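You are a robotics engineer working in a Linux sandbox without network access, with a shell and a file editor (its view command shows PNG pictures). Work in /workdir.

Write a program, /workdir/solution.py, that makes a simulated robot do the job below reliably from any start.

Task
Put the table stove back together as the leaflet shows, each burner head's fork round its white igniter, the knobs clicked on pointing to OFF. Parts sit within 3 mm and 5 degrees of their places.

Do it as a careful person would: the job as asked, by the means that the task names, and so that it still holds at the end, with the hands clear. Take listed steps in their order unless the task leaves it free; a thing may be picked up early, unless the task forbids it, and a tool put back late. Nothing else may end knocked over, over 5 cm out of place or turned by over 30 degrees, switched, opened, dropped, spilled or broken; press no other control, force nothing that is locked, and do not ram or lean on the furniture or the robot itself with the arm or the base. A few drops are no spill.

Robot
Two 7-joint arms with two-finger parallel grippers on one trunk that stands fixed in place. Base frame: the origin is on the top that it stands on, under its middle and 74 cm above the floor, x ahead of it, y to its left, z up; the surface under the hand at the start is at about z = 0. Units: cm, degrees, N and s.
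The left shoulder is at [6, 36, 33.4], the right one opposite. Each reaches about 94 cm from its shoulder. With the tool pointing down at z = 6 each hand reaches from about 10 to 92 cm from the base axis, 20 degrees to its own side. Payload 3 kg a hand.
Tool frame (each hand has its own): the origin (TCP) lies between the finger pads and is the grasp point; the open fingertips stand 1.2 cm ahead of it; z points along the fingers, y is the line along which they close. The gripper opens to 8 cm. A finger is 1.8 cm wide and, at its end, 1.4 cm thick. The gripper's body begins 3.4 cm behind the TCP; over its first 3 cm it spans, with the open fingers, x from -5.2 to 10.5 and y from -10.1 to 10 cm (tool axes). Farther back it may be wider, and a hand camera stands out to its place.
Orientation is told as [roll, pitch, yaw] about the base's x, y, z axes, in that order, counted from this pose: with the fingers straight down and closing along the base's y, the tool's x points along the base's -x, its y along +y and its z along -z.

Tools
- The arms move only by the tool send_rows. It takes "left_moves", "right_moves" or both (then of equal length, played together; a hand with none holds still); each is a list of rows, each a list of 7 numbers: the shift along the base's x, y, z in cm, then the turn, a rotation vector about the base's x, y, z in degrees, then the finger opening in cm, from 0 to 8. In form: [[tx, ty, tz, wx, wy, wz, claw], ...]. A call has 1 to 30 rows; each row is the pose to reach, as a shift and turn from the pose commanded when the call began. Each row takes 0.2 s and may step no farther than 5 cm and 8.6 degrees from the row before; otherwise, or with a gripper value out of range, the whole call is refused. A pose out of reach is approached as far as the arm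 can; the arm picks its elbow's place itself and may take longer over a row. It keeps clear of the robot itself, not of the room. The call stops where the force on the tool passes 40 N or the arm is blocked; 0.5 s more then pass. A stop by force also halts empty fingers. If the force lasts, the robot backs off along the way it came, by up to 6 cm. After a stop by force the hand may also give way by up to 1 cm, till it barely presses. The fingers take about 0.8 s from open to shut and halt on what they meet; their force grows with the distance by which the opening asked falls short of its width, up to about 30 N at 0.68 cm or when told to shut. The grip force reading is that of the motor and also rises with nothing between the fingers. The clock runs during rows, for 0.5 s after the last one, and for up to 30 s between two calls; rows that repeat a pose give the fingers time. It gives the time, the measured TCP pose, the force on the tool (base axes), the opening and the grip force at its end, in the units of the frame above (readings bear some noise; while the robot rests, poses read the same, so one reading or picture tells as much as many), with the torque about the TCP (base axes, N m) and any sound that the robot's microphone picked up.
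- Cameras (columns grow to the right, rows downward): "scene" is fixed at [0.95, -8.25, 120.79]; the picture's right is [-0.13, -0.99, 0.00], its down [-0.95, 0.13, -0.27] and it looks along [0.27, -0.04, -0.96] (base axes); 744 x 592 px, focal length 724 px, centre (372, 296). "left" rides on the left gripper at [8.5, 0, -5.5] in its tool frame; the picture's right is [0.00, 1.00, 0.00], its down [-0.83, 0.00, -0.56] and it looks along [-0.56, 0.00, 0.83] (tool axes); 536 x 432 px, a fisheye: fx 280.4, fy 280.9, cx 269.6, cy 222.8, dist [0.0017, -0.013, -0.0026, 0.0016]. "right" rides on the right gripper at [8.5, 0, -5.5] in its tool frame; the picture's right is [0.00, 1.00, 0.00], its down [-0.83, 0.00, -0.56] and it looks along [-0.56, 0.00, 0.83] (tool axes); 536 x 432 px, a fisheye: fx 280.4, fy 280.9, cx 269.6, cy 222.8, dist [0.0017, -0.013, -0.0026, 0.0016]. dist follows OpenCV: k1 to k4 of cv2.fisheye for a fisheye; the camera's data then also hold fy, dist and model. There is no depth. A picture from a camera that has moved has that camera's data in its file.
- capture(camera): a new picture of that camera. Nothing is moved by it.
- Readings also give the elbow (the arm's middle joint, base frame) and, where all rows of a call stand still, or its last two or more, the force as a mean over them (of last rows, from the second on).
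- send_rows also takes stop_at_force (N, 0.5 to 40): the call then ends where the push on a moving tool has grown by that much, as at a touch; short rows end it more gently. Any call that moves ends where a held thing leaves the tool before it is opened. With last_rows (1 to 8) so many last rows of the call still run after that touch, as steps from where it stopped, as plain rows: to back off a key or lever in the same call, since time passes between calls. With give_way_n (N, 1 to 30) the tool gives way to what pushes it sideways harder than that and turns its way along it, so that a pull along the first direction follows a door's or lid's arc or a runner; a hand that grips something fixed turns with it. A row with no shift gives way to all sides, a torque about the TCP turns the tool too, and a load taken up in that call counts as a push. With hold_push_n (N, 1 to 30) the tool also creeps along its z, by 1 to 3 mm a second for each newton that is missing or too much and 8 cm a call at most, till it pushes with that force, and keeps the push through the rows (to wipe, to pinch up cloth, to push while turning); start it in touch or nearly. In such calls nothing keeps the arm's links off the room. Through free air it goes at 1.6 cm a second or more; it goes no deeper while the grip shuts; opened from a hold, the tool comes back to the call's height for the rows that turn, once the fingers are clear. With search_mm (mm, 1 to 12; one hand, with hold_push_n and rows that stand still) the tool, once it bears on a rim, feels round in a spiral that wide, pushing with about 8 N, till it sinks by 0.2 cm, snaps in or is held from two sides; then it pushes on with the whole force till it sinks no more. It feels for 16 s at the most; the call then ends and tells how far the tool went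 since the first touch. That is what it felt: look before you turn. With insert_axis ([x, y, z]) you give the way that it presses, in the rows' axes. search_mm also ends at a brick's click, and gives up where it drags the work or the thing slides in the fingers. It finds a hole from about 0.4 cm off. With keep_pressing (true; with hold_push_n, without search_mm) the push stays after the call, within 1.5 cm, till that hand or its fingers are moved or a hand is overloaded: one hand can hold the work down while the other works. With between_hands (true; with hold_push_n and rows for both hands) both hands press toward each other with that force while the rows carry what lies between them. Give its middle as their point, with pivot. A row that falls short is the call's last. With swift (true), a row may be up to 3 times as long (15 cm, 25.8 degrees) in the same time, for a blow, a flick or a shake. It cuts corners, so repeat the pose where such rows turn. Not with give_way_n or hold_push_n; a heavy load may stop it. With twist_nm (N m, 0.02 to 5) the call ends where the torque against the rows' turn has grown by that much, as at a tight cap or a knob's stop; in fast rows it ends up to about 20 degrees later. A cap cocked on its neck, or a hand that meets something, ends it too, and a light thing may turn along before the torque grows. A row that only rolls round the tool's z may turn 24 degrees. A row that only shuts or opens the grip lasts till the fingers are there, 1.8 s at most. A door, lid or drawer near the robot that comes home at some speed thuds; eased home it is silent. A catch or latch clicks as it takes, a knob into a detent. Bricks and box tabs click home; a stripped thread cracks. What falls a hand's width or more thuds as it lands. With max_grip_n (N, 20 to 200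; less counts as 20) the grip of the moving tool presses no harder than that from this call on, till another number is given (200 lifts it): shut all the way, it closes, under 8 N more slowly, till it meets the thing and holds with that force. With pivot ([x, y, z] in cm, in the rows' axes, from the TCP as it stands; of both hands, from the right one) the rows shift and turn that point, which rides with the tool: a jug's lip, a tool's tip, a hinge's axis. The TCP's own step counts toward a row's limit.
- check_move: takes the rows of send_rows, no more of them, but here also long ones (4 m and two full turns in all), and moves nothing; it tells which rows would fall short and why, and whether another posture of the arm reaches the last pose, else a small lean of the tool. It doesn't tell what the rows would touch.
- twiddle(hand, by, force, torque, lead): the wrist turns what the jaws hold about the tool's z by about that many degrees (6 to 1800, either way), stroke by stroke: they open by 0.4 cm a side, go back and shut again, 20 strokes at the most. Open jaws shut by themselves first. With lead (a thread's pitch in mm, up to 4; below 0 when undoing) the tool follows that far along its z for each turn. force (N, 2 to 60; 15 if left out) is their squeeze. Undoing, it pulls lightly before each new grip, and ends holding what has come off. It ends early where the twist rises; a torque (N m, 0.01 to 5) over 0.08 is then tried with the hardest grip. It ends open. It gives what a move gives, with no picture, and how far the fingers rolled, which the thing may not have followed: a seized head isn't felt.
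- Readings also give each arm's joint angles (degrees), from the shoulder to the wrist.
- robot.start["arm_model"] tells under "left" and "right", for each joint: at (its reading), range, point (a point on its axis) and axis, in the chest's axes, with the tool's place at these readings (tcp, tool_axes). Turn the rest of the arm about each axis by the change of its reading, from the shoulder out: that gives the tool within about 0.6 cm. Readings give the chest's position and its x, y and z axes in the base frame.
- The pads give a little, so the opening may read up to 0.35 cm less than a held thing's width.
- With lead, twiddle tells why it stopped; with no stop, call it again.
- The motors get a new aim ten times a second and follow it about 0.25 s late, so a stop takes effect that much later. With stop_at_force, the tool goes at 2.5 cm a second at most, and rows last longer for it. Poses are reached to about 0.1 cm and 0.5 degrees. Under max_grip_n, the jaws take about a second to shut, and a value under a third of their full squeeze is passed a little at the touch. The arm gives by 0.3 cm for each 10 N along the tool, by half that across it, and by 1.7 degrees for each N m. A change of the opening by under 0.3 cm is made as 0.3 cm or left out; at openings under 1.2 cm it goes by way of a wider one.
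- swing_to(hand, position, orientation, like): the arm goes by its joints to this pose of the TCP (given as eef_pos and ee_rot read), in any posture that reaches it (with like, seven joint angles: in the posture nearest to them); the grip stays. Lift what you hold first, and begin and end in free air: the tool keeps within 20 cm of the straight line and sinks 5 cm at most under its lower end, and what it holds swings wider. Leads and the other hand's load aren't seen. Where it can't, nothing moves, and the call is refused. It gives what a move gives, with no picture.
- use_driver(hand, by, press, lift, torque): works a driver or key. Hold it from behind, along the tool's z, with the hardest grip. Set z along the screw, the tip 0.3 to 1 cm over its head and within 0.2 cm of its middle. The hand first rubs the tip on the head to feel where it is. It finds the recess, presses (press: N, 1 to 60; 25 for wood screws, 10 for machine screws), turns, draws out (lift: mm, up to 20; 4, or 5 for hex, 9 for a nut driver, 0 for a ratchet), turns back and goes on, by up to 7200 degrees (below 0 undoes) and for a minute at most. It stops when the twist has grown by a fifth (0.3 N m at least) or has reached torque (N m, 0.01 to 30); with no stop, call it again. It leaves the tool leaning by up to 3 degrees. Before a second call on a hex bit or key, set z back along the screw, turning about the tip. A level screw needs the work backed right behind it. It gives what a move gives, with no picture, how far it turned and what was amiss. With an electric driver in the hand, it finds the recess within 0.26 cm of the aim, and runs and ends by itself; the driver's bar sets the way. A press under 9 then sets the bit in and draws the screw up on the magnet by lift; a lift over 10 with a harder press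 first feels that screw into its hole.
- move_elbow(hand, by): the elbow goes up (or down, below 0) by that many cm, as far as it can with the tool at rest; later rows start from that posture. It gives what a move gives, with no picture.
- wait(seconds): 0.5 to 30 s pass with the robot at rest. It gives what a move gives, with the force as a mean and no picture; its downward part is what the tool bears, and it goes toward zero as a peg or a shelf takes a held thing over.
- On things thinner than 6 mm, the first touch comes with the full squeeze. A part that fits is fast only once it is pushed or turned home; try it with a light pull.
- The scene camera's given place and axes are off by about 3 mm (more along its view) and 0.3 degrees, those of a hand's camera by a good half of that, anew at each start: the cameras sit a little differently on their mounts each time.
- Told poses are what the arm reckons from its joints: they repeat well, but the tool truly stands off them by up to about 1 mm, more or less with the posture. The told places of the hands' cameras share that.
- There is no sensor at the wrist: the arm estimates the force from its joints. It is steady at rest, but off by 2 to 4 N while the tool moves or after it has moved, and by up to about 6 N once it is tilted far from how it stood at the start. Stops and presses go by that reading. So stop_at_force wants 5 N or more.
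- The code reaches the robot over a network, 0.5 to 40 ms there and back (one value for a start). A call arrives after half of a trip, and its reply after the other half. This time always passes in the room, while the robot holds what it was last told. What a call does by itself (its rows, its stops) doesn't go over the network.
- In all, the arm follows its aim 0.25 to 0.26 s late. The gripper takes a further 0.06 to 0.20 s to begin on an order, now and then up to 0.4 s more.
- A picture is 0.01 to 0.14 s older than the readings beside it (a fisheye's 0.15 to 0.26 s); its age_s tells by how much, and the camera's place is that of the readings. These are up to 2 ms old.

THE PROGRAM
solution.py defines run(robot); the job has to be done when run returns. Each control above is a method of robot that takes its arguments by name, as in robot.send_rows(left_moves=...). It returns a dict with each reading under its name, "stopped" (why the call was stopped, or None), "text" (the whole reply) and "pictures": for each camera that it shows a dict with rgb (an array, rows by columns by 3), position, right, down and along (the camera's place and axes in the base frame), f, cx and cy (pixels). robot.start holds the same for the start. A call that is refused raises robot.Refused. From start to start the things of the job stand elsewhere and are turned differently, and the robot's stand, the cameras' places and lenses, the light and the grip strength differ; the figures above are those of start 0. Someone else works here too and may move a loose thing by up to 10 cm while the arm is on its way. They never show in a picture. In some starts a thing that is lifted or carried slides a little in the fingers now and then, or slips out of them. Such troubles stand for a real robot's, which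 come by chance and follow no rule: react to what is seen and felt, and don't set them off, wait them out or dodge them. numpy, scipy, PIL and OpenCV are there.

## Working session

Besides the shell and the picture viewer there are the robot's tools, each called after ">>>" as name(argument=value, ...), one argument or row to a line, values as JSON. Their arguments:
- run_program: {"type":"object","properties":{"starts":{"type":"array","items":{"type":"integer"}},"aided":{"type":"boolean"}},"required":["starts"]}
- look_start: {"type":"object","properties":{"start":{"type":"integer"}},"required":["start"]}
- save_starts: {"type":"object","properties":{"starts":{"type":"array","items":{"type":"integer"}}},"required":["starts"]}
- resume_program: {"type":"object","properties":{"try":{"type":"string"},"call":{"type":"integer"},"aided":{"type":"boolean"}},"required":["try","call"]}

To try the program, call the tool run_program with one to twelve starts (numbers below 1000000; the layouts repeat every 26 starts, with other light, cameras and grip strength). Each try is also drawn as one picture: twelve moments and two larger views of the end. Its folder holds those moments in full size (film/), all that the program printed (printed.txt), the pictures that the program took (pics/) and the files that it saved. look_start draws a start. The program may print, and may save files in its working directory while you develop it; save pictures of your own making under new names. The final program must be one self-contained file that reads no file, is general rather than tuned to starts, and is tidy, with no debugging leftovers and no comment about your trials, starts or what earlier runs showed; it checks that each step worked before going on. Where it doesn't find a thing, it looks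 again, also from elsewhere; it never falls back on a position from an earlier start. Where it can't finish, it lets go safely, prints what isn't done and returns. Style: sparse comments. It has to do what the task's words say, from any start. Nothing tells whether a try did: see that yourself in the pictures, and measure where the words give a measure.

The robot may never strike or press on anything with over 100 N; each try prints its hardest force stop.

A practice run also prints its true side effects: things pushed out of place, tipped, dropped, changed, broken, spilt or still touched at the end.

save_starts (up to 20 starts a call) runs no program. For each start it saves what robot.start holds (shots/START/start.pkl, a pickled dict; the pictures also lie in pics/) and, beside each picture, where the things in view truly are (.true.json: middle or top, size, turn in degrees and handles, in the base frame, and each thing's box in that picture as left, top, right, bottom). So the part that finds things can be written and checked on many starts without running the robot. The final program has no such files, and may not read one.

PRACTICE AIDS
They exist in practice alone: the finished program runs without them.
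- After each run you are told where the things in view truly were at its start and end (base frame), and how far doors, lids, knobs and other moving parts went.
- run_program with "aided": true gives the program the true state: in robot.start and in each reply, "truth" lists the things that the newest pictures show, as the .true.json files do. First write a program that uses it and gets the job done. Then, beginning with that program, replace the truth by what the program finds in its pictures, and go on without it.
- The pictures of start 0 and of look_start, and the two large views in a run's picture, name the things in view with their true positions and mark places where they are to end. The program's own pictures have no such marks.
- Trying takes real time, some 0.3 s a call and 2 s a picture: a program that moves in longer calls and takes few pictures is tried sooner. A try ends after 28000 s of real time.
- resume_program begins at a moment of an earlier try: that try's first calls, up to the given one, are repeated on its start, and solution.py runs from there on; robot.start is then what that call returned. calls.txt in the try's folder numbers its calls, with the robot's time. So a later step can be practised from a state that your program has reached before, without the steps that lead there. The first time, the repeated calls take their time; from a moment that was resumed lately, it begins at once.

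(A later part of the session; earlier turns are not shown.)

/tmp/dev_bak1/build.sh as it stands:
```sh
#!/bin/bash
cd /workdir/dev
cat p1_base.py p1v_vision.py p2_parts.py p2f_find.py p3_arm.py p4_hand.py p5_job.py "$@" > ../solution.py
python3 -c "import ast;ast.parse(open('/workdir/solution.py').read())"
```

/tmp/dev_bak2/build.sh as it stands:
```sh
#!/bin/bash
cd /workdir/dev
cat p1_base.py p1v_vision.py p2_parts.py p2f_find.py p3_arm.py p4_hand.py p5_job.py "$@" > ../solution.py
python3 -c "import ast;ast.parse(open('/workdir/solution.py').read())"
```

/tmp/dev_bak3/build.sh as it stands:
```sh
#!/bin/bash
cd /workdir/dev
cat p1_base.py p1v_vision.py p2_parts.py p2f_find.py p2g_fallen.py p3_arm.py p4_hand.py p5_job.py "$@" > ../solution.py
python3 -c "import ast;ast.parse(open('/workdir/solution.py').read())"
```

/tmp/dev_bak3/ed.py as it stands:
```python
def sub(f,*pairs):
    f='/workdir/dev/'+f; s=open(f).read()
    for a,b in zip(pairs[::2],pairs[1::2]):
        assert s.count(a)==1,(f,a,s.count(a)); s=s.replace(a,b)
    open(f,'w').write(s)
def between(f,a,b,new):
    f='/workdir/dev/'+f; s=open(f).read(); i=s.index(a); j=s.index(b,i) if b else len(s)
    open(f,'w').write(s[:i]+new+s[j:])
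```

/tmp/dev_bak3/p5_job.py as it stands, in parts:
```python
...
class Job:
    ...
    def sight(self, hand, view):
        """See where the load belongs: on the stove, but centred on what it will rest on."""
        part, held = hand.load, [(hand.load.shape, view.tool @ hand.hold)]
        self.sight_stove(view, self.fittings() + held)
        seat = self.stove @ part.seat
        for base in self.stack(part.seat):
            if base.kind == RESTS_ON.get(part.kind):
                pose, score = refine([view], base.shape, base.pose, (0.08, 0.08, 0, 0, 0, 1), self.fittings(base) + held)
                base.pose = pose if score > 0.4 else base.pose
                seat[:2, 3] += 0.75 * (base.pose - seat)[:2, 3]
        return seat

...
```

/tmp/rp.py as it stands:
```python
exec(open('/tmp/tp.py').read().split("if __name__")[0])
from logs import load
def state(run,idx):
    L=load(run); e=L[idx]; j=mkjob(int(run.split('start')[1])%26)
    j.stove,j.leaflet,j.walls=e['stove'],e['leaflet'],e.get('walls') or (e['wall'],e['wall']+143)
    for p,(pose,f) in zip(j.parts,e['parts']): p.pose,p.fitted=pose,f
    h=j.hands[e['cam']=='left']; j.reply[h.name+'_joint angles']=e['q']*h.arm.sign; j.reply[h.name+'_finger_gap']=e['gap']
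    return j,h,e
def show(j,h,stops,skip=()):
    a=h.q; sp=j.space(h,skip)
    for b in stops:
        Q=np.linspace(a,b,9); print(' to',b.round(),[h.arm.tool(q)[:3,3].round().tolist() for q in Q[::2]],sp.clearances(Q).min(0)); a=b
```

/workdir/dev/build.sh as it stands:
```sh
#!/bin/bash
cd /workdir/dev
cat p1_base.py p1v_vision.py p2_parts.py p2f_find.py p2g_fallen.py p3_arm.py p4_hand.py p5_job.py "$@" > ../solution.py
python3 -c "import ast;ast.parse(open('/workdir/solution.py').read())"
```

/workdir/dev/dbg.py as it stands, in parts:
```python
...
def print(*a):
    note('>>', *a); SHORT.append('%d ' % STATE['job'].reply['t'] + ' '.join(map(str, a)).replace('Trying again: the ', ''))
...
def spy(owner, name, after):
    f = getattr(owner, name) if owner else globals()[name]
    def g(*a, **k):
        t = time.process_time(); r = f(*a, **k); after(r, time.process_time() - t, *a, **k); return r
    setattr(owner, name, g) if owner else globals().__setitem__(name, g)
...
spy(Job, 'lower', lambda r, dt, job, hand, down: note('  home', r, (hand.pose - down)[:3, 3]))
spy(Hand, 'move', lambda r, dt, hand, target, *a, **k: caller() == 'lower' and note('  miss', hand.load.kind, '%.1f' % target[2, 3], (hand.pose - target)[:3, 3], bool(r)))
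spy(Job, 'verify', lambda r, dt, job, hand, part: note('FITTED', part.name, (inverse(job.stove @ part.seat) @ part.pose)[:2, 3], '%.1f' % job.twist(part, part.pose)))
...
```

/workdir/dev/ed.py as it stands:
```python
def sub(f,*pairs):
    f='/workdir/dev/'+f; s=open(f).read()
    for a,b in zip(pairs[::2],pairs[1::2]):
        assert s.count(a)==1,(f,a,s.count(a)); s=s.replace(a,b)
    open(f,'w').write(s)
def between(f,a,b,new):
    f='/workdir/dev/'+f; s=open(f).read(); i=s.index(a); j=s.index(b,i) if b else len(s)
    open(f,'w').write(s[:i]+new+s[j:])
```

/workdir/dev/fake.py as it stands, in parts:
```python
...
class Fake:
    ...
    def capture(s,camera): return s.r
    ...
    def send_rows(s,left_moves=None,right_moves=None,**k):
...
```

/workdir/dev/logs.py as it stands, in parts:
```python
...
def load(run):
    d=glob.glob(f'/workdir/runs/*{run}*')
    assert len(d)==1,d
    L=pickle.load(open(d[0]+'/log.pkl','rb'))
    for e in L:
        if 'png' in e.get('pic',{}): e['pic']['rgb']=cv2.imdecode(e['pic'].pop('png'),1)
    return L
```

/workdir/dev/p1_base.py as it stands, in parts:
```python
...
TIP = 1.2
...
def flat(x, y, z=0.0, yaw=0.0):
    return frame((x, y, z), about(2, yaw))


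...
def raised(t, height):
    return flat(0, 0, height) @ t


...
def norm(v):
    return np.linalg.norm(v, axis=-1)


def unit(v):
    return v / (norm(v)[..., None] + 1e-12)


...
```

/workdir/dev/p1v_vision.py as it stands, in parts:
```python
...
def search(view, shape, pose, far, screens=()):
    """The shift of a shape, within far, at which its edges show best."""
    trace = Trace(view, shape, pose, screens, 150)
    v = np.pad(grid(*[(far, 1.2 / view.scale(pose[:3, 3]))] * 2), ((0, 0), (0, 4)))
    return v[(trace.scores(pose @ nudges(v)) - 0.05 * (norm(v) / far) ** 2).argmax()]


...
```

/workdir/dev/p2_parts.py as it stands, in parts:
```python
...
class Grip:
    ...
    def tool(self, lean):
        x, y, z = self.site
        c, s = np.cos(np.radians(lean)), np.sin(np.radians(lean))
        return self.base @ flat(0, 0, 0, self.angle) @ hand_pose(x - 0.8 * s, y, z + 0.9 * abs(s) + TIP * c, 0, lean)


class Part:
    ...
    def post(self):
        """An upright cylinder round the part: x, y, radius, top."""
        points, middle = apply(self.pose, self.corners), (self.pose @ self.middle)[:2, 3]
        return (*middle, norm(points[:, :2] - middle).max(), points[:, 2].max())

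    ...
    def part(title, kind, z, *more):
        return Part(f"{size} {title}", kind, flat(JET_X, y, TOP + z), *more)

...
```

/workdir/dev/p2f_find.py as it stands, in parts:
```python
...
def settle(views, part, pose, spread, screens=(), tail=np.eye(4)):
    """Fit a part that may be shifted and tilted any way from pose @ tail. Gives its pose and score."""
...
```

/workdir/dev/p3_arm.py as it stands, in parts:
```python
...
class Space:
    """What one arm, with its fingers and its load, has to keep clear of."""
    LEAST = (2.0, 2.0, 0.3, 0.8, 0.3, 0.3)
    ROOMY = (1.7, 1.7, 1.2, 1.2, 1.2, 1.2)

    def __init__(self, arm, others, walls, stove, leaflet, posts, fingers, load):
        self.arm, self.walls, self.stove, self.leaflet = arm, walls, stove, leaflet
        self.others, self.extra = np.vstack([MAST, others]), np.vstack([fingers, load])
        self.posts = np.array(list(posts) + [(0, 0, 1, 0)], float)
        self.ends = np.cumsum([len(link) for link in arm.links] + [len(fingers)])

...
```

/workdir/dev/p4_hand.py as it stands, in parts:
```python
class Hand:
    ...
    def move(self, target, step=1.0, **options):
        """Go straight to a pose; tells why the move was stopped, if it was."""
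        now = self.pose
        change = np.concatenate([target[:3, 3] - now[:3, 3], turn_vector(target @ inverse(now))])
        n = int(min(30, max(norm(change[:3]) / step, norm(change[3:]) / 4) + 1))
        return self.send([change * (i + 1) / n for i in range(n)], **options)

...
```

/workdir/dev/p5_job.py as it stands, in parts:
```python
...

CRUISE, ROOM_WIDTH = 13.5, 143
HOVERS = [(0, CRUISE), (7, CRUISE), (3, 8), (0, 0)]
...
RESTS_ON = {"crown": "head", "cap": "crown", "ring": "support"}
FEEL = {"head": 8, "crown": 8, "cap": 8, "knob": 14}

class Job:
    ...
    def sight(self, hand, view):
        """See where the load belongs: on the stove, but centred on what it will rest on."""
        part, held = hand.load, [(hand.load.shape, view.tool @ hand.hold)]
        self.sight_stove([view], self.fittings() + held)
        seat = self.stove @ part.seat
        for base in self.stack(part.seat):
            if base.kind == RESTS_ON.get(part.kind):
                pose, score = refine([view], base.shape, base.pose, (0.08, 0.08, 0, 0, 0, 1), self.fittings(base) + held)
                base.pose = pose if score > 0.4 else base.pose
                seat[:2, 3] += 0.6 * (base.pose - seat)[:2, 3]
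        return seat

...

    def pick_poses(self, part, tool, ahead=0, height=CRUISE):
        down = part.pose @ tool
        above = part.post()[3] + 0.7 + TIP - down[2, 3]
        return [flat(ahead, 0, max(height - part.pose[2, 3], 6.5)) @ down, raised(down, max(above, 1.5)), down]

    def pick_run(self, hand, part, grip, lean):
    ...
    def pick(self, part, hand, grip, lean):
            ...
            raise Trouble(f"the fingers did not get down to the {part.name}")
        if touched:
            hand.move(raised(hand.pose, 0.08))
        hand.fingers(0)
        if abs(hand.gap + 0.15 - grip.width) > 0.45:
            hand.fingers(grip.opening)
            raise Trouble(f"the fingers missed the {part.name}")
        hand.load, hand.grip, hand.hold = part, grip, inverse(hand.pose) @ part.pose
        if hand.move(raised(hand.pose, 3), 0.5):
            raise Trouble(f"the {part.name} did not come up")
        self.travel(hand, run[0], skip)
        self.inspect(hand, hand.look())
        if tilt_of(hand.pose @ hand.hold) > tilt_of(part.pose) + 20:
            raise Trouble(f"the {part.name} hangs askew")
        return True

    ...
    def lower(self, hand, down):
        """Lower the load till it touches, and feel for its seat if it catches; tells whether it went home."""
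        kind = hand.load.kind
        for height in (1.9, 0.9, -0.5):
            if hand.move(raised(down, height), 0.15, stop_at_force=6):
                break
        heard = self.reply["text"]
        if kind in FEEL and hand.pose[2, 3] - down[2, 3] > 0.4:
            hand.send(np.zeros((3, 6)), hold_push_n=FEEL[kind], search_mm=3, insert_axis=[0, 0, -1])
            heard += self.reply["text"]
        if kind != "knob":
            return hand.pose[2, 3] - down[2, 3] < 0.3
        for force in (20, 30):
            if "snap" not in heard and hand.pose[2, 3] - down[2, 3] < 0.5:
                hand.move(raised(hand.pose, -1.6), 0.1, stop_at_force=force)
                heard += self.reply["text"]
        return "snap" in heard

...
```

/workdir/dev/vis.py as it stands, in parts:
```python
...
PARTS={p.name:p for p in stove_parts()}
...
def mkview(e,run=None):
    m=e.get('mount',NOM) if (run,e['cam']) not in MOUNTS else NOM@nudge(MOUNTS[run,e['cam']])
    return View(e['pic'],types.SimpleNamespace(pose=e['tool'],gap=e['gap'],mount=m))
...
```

```bash
cd /workdir/dev && python3 - <<'E'
from ed import *
sub('p5_job.py','''        for height in (1.9, 0.9, -0.5):
            if hand.move(raised(down, height), 0.15, stop_at_force=6):
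                break
''','''        hand.move(raised(down, 2.2))
        hand.move(raised(down, -0.5), 0.15, stop_at_force=6)
''',
'FEEL = {"head": 8, "crown": 8, "cap": 8, "knob": 14}','SEARCH_FORCE = {"head": 8, "knob": 14}',
"if kind in FEEL and","if kind in SEARCH_FORCE and","hold_push_n=FEEL[kind]","hold_push_n=SEARCH_FORCE[kind]",
"and feel for its seat if it catches;","and feel for its pin if it catches;",
"+= 0.6 * (base.pose - seat)","+= 0.75 * (base.pose - seat)")
s=open('dbg.py').read()
s='\n'.join(l for l in s.split('\n') if not l.startswith("spy(Hand, 'move'"))
open('dbg.py','w').write(s)
E
grep -h "hangs askew" -B3 ../runs/02[234]*/trace.txt | grep -v "^--" | cut -c1-170; python3 - <<'E'
import re,glob
for f in sorted(glob.glob('/workdir/runs/02[234]*/trace.txt')):
    L=open(f).read().split('\n')
    for i,l in enumerate(L):
        if 'PLAN' in l and 'drip pan' in l:
            m=next((x for x in L[i+1:i+5] if 'inspect' in x),None)
            if m:
                t=float(re.search(r'tilt (\S+)/',m)[1])
                if t>4: print(f[14:26],l[7:75],t,m[m.index('gap'):][:9])
E
```

```text
  90.8   #12 match large drip pan 0.82 err [ 0.05 -0.   -0.  ] yaw -0.1 tilt 0.0/0 true [21.0, 33.7, 0.7]
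  93.2   #13 locate 0.75 moved [ 0.   -0.03] -0.10
 101.3   #14 inspect large drip pan 0.78 err [-0.18  0.23 -0.18] yaw 0.4 tilt 29.4/30 true [21.8, 33.6, 13.6] gap 0.14 n 1 col 1.00
 101.3 >> Trying again: the large drip pan hangs askew.
  85.6   #12 match large drip pan 0.86 err [-0.01  0.04 -0.  ] yaw -0.2 tilt 0.0/0 true [21.7, 37.6, 0.7]
  87.8   #13 locate 0.80 moved [-0.05  0.05] -0.28
  95.7   #14 inspect large drip pan 0.87 err [-0.11 -0.03 -0.02] yaw -5.7 tilt 24.7/25 true [21.9, 37.6, 13.5] gap 0.15 n 1 col 1.00
  95.7 >> Trying again: the large drip pan hangs askew.
  93.6   #12 match large drip pan 0.90 err [-0.01 -0.06  0.  ] yaw -0.5 tilt 0.0/0 true [21.2, 32.9, 0.7]
  96.0   #13 locate 0.84 moved [0.01 0.  ] 0.17
 104.2   #14 inspect large drip pan 0.84 err [-0.01 -0.08 -0.  ] yaw -2.2 tilt 22.3/22 true [21.8, 32.8, 13.8] gap 0.15 n 1 col 1.00
 104.2 >> Trying again: the large drip pan hangs askew.
  86.9   #12 match large drip pan 0.85 err [-0.01  0.    0.  ] yaw -0.0 tilt 0.0/0 true [21.2, 32.9, 0.7]
  89.2   #13 locate 0.78 moved [ 0.01 -0.04] 0.03
  97.2   #14 inspect large drip pan 0.81 err [-0.1   0.11 -0.13] yaw 10.7 tilt 25.9/26 true [21.7, 32.9, 13.9] gap 0.13 n 1 col 1.00
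  97.2 >> Trying again: the large drip pan hangs askew.
022_start109 PLAN large drip pan [21.02 33.69  0.  ] right 255 [0.   6.42 0.36] 0 29.4 gap 0.14 
022_start111 PLAN large drip pan [21.65 37.51  0.  ] right 60 [0.   6.42 0.36] 0  24.7 gap 0.15 
023_start132 PLAN large drip pan [21.61 34.33  0.  ] right 225 [0.   6.42 0.36] 0 17.6 gap 0.36 
023_start134 PLAN large drip pan [21.25 32.91  0.  ] right 255 [0.   6.42 0.36] 0 22.3 gap 0.15 
023_start138 PLAN large drip pan [ 9.8  20.96  0.  ] right 330 [ 0.   -6.42  0.36 17.0 gap 0.14 
023_start142 PLAN large drip pan [18.85 25.68  0.  ] right 135 [ 0.   -6.42  0.36 9.4 gap 0.42 
024_start160 PLAN large drip pan [21.12 32.8   0.  ] right 255 [0.   6.42 0.36] 0 25.9 gap 0.13 
```

```bash
cd /workdir/dev && cat > /tmp/a1.py <<'E'
exec(open('/workdir/dev/vis.py').read())
ims=[]
for run in ('022_start109','023_start134'):
    L=load(run)
    for i in (12,13,14):
        e=L[i]; ims.append(e['pic']['rgb'][::-1,::-1]); print(run,i,e['tool'][:3,3],e['q'].round(), e['tool'][:3,0])
    v=mkview(L[14]); P=PARTS['large drip pan']
    pose,s=settle([v],P,v.tool,(0.35, 0.08, 0.3, 4, 12, 4),tail=L[14]['hold']); print('axis',pose[:3,2],pose[:3,3])
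im=np.vstack([np.hstack(ims[:3]),np.hstack(ims[3:])]); cv2.imwrite('/tmp/a1.png',im[...,::-1])
E
python3 /tmp/a1.py
```

```text
022_start109 12 [21.86 27.32 15.07] [ 30.  46.  54. 101. -44.  57. -86.] [ 0.99  0.13 -0.  ]
022_start109 13 [21.83 27.35  3.33] [ 37.  57.  45.  98. -52.  48. -82.] [ 0.99  0.12 -0.  ]
022_start109 14 [21.88 27.28 15.05] [ 28.  48.  57. 101. -47.  58. -83.] [0.99 0.12 0.  ]
axis [-0.49 -0.01  0.87] [21.97 33.83 12.81]
023_start134 12 [20.5  26.54 15.04] [ 31.  43.  52. 104. -42.  54. -72.] [ 0.99 -0.11 -0.  ]
023_start134 13 [20.6  26.44  3.3 ] [ 42.  51.  38. 102. -45.  43. -71.] [ 1.  -0.1  0. ]
023_start134 14 [20.59 26.49 15.05] [ 36.  39.  46. 105. -36.  52. -75.] [ 0.99 -0.1   0.  ]
axis [-0.37  0.08  0.93] [22.05 32.66 13.15]
```

View /tmp/a1.png

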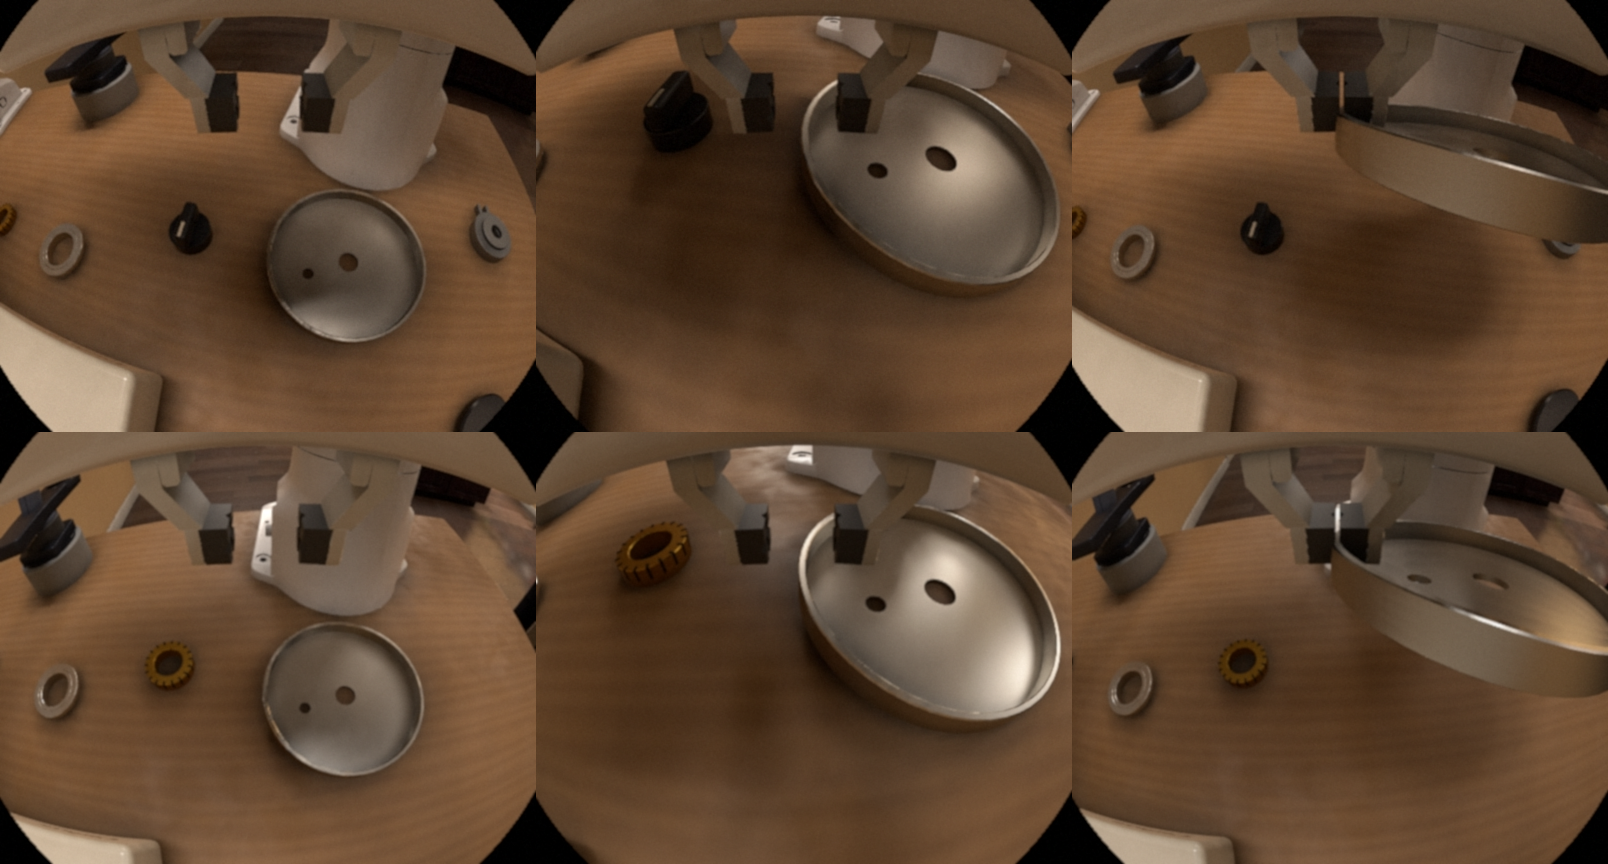

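```bash
cd /workdir/dev && awk '$0 ~ /t=9[0-9]|t=10[01]| 9[3-9]\.| 10[01]\./' ../runs/022_start109/calls.txt | head -20 | cut -c1-200; head -3 ../runs/022_start109/calls.txt | cut -c1-200
```

```text
48 93.2 s wait
49 93.3 s capture
50 94.1 s send_rows
51 95.8 s send_rows
52 97.3 s send_rows
53 99.2 s send_rows
54 100.3 s swing_to
55 101.3 s wait
56 101.3 s capture
1 1.4 s swing_to
2 3.5 s swing_to
3 5.9 s swing_to
```

```bash
cd /workdir/dev && cat > exp2.py <<'E'

def run(robot):
    job = Job.__new__(Job); job.robot, job.reply = robot, robot.start
    def show(tag):
        r = robot.capture(camera='right'); t = [t for t in r['truth'] if t['name'] == 'large drip pan'][0]
        print(tag, job.reply['right_eef_pos'], job.reply['right_ft_force'], t['centre'], t['tilt'])
    show('start')
    for i in range(7):
        job.reply = robot.send_rows(right_moves=[[0, 0, 0.5 * (k + 1), 0, 0, 0, 0] for k in range(4)]); show('up')
    for i in range(6):
        job.reply = robot.send_rows(right_moves=[[-0.5, 0, 0, 0, 0, 0, 0]]); show('in')
E
./build.sh exp2.py; python3 - <<'E'
exec(open('/tmp/rp.py').read())
j,h,e=state('022_start109',14)
L=load('022_start109'); a,b=L[13]['q'],L[14]['q']
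print([h.arm.tool(q)[:3,3].round(1).tolist() for q in np.linspace(a,b,7)])
E
```

```text
[[21.8, 27.4, 3.4], [21.9, 27.6, 5.4], [22.0, 27.6, 7.3], [22.0, 27.7, 9.3], [22.0, 27.6, 11.3], [22.0, 27.5, 13.2], [21.9, 27.3, 15.0]]
```

>>> resume_program(
  try="022_start109",
  call=52,
  aided=true,
)

```text
start 109: the program ran to its end; ended at 111 s after 27 calls; force stops 0; side effects: th drip large is still touched; picture: runs/025_start109/film.png
truly, at the start (base frame, cm): table stove middle [43.6, 2.5, 4.0], turned -90.0 degrees; large drip pan middle [21.0, 33.7, 0.7], turned -158.0 degrees; large flame crown middle [25.2, -20.2, 0.6], turned 157.0 degrees; large burner cap middle [35.6, 46.5, 0.7], turned 165.0 degrees; large pan support middle [43.6, 32.2, 2.6], turned -99.0 degrees; small drip pan middle [21.9, -34.2, 0.7], turned 60.0 degrees; small burner head middle [21.3, -48.0, 0.9], turned 53.0 degrees; small flame crown middle [22.8, -5.3, 0.6], turned 53.0 degrees; small burner cap middle [47.1, -50.1, 0.7], turned 161.0 degrees; small pan support middle [46.1, -28.5, 2.6], turned -101.0 degrees; coffee pot ring middle [24.3, 7.9, 0.6], turned -139.0 degrees; gas knob middle [20.2, 20.6, 1.4], turned -91.0 degrees; gas knob middle [25.5, -11.6, 1.4], turned -180.0 degrees; leaflet middle [67.4, 2.0, 13.3], turned -90.0 degrees
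truly, at the end (base frame, cm): table stove middle [43.6, 2.5, 4.0], turned -90.0 degrees; large drip pan middle [19.9, 33.8, 14.5], turned -159.0 degrees; large burner head middle [16.8, 49.9, 0.9], turned 90.0 degrees; large flame crown middle [25.2, -20.2, 0.6], turned 157.0 degrees; large burner cap middle [35.6, 46.5, 0.7], turned 165.0 degrees; large pan support middle [43.6, 32.2, 2.6], turned -99.0 degrees; small drip pan middle [21.9, -34.2, 0.7], turned 60.0 degrees; small flame crown middle [22.8, -5.3, 0.6], turned 53.0 degrees; small burner cap middle [47.1, -50.1, 0.7], turned 161.0 degrees; small pan support middle [46.1, -28.5, 2.6], turned -101.0 degrees; coffee pot ring middle [24.3, 7.9, 0.6], turned -139.0 degrees; gas knob middle [20.2, 20.6, 1.4], turned -91.0 degrees; gas knob middle [25.5, -11.6, 1.4], turned -180.0 degrees
start [21.79, 27.29, 1.56] [0.1, -0.9, 1.2] [21.4, 33.7, 0.7] 0
up [21.79, 27.29, 3.49] [-0.7, -0.1, -4.4] [21.4, 33.7, 2.6] 0
up [22.02, 27.21, 5.4] [6.4, -0.2, -5.4] [21.9, 33.5, 3.5] 10
up [21.75, 27.28, 7.4] [-1.0, 0.3, -7.1] [21.6, 33.6, 5.7] 26
up [21.82, 27.24, 9.51] [1.6, -0.3, -3.6] [21.7, 33.6, 8.1] 31
up [21.79, 27.29, 11.47] [1.7, -1.9, -5.5] [21.7, 33.7, 10.0] 31
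up [21.78, 27.21, 13.51] [3.1, -0.8, -4.5] [21.7, 33.6, 12.1] 32
up [21.78, 27.2, 15.45] [2.0, -2.6, -3.0] [21.6, 33.6, 14.1] 32
in [21.63, 27.11, 15.54] [8.7, -6.2, -0.5] [21.5, 33.5, 14.1] 32
in [21.38, 27.02, 15.59] [9.6, -5.8, -0.4] [21.4, 33.4, 14.2] 33
in [21.06, 26.98, 15.67] [17.0, -9.6, 4.1] [21.3, 33.4, 14.2] 33
in [20.0, 27.27, 15.7] [6.3, -1.5, 1.6] [20.3, 33.7, 14.6] 52
in [19.59, 27.26, 15.69] [6.6, -2.4, -0.2] [20.2, 33.7, 14.5] 53
in [19.06, 27.34, 15.68] [6.7, -1.1, 0.7] [19.9, 33.8, 14.5] 57
```

```bash
cd /workdir/dev && python3 - <<'E'
from ed import *
sub('p5_job.py',
'''    def pick_poses(self, part, tool, ahead=0, height=CRUISE):
        down = part.pose @ tool
        above = part.post()[3] + 0.7 + TIP - down[2, 3]
        return [flat(ahead, 0, max(height - part.pose[2, 3], 6.5)) @ down, raised(down, max(above, 1.5)), down]
''','''    def way_out(self, part):
        """The shift that takes a part far enough from an arm's base to be lifted."""
        x, y, radius, _ = part.post()
        offset = min(((x, y) - hand.arm.shoulder[:2] for hand in self.hands), key=norm)
        return flat(*unit(offset) * max(0, BASE_RADIUS + radius - norm(offset)))

    def pick_poses(self, part, tool, ahead=0, height=CRUISE):
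        down = part.pose @ tool
        above = part.post()[3] + 0.7 + TIP - down[2, 3]
        hover = flat(ahead, 0, max(height - part.pose[2, 3], 6.5)) @ self.way_out(part) @ down
        return [hover, raised(down, max(above, 1.5)), down]
''',
"if hand.move(raised(hand.pose, 3), 0.5):","if hand.move(self.way_out(part) @ raised(hand.pose, 3), 0.5):",
"CRUISE, ROOM_WIDTH = 13.5, 143","CRUISE, BASE_RADIUS, ROOM_WIDTH = 13.5, 11.2, 143")
sub('p3_arm.py',"LEAST = (2.0, 2.0, 0.3, 0.8, 0.3, 0.3)","LEAST = (2.0, 2.0, 1.6, 0.8, 0.3, 0.3)")
E
./build.sh dbg.py
```

```text
(no output)
```

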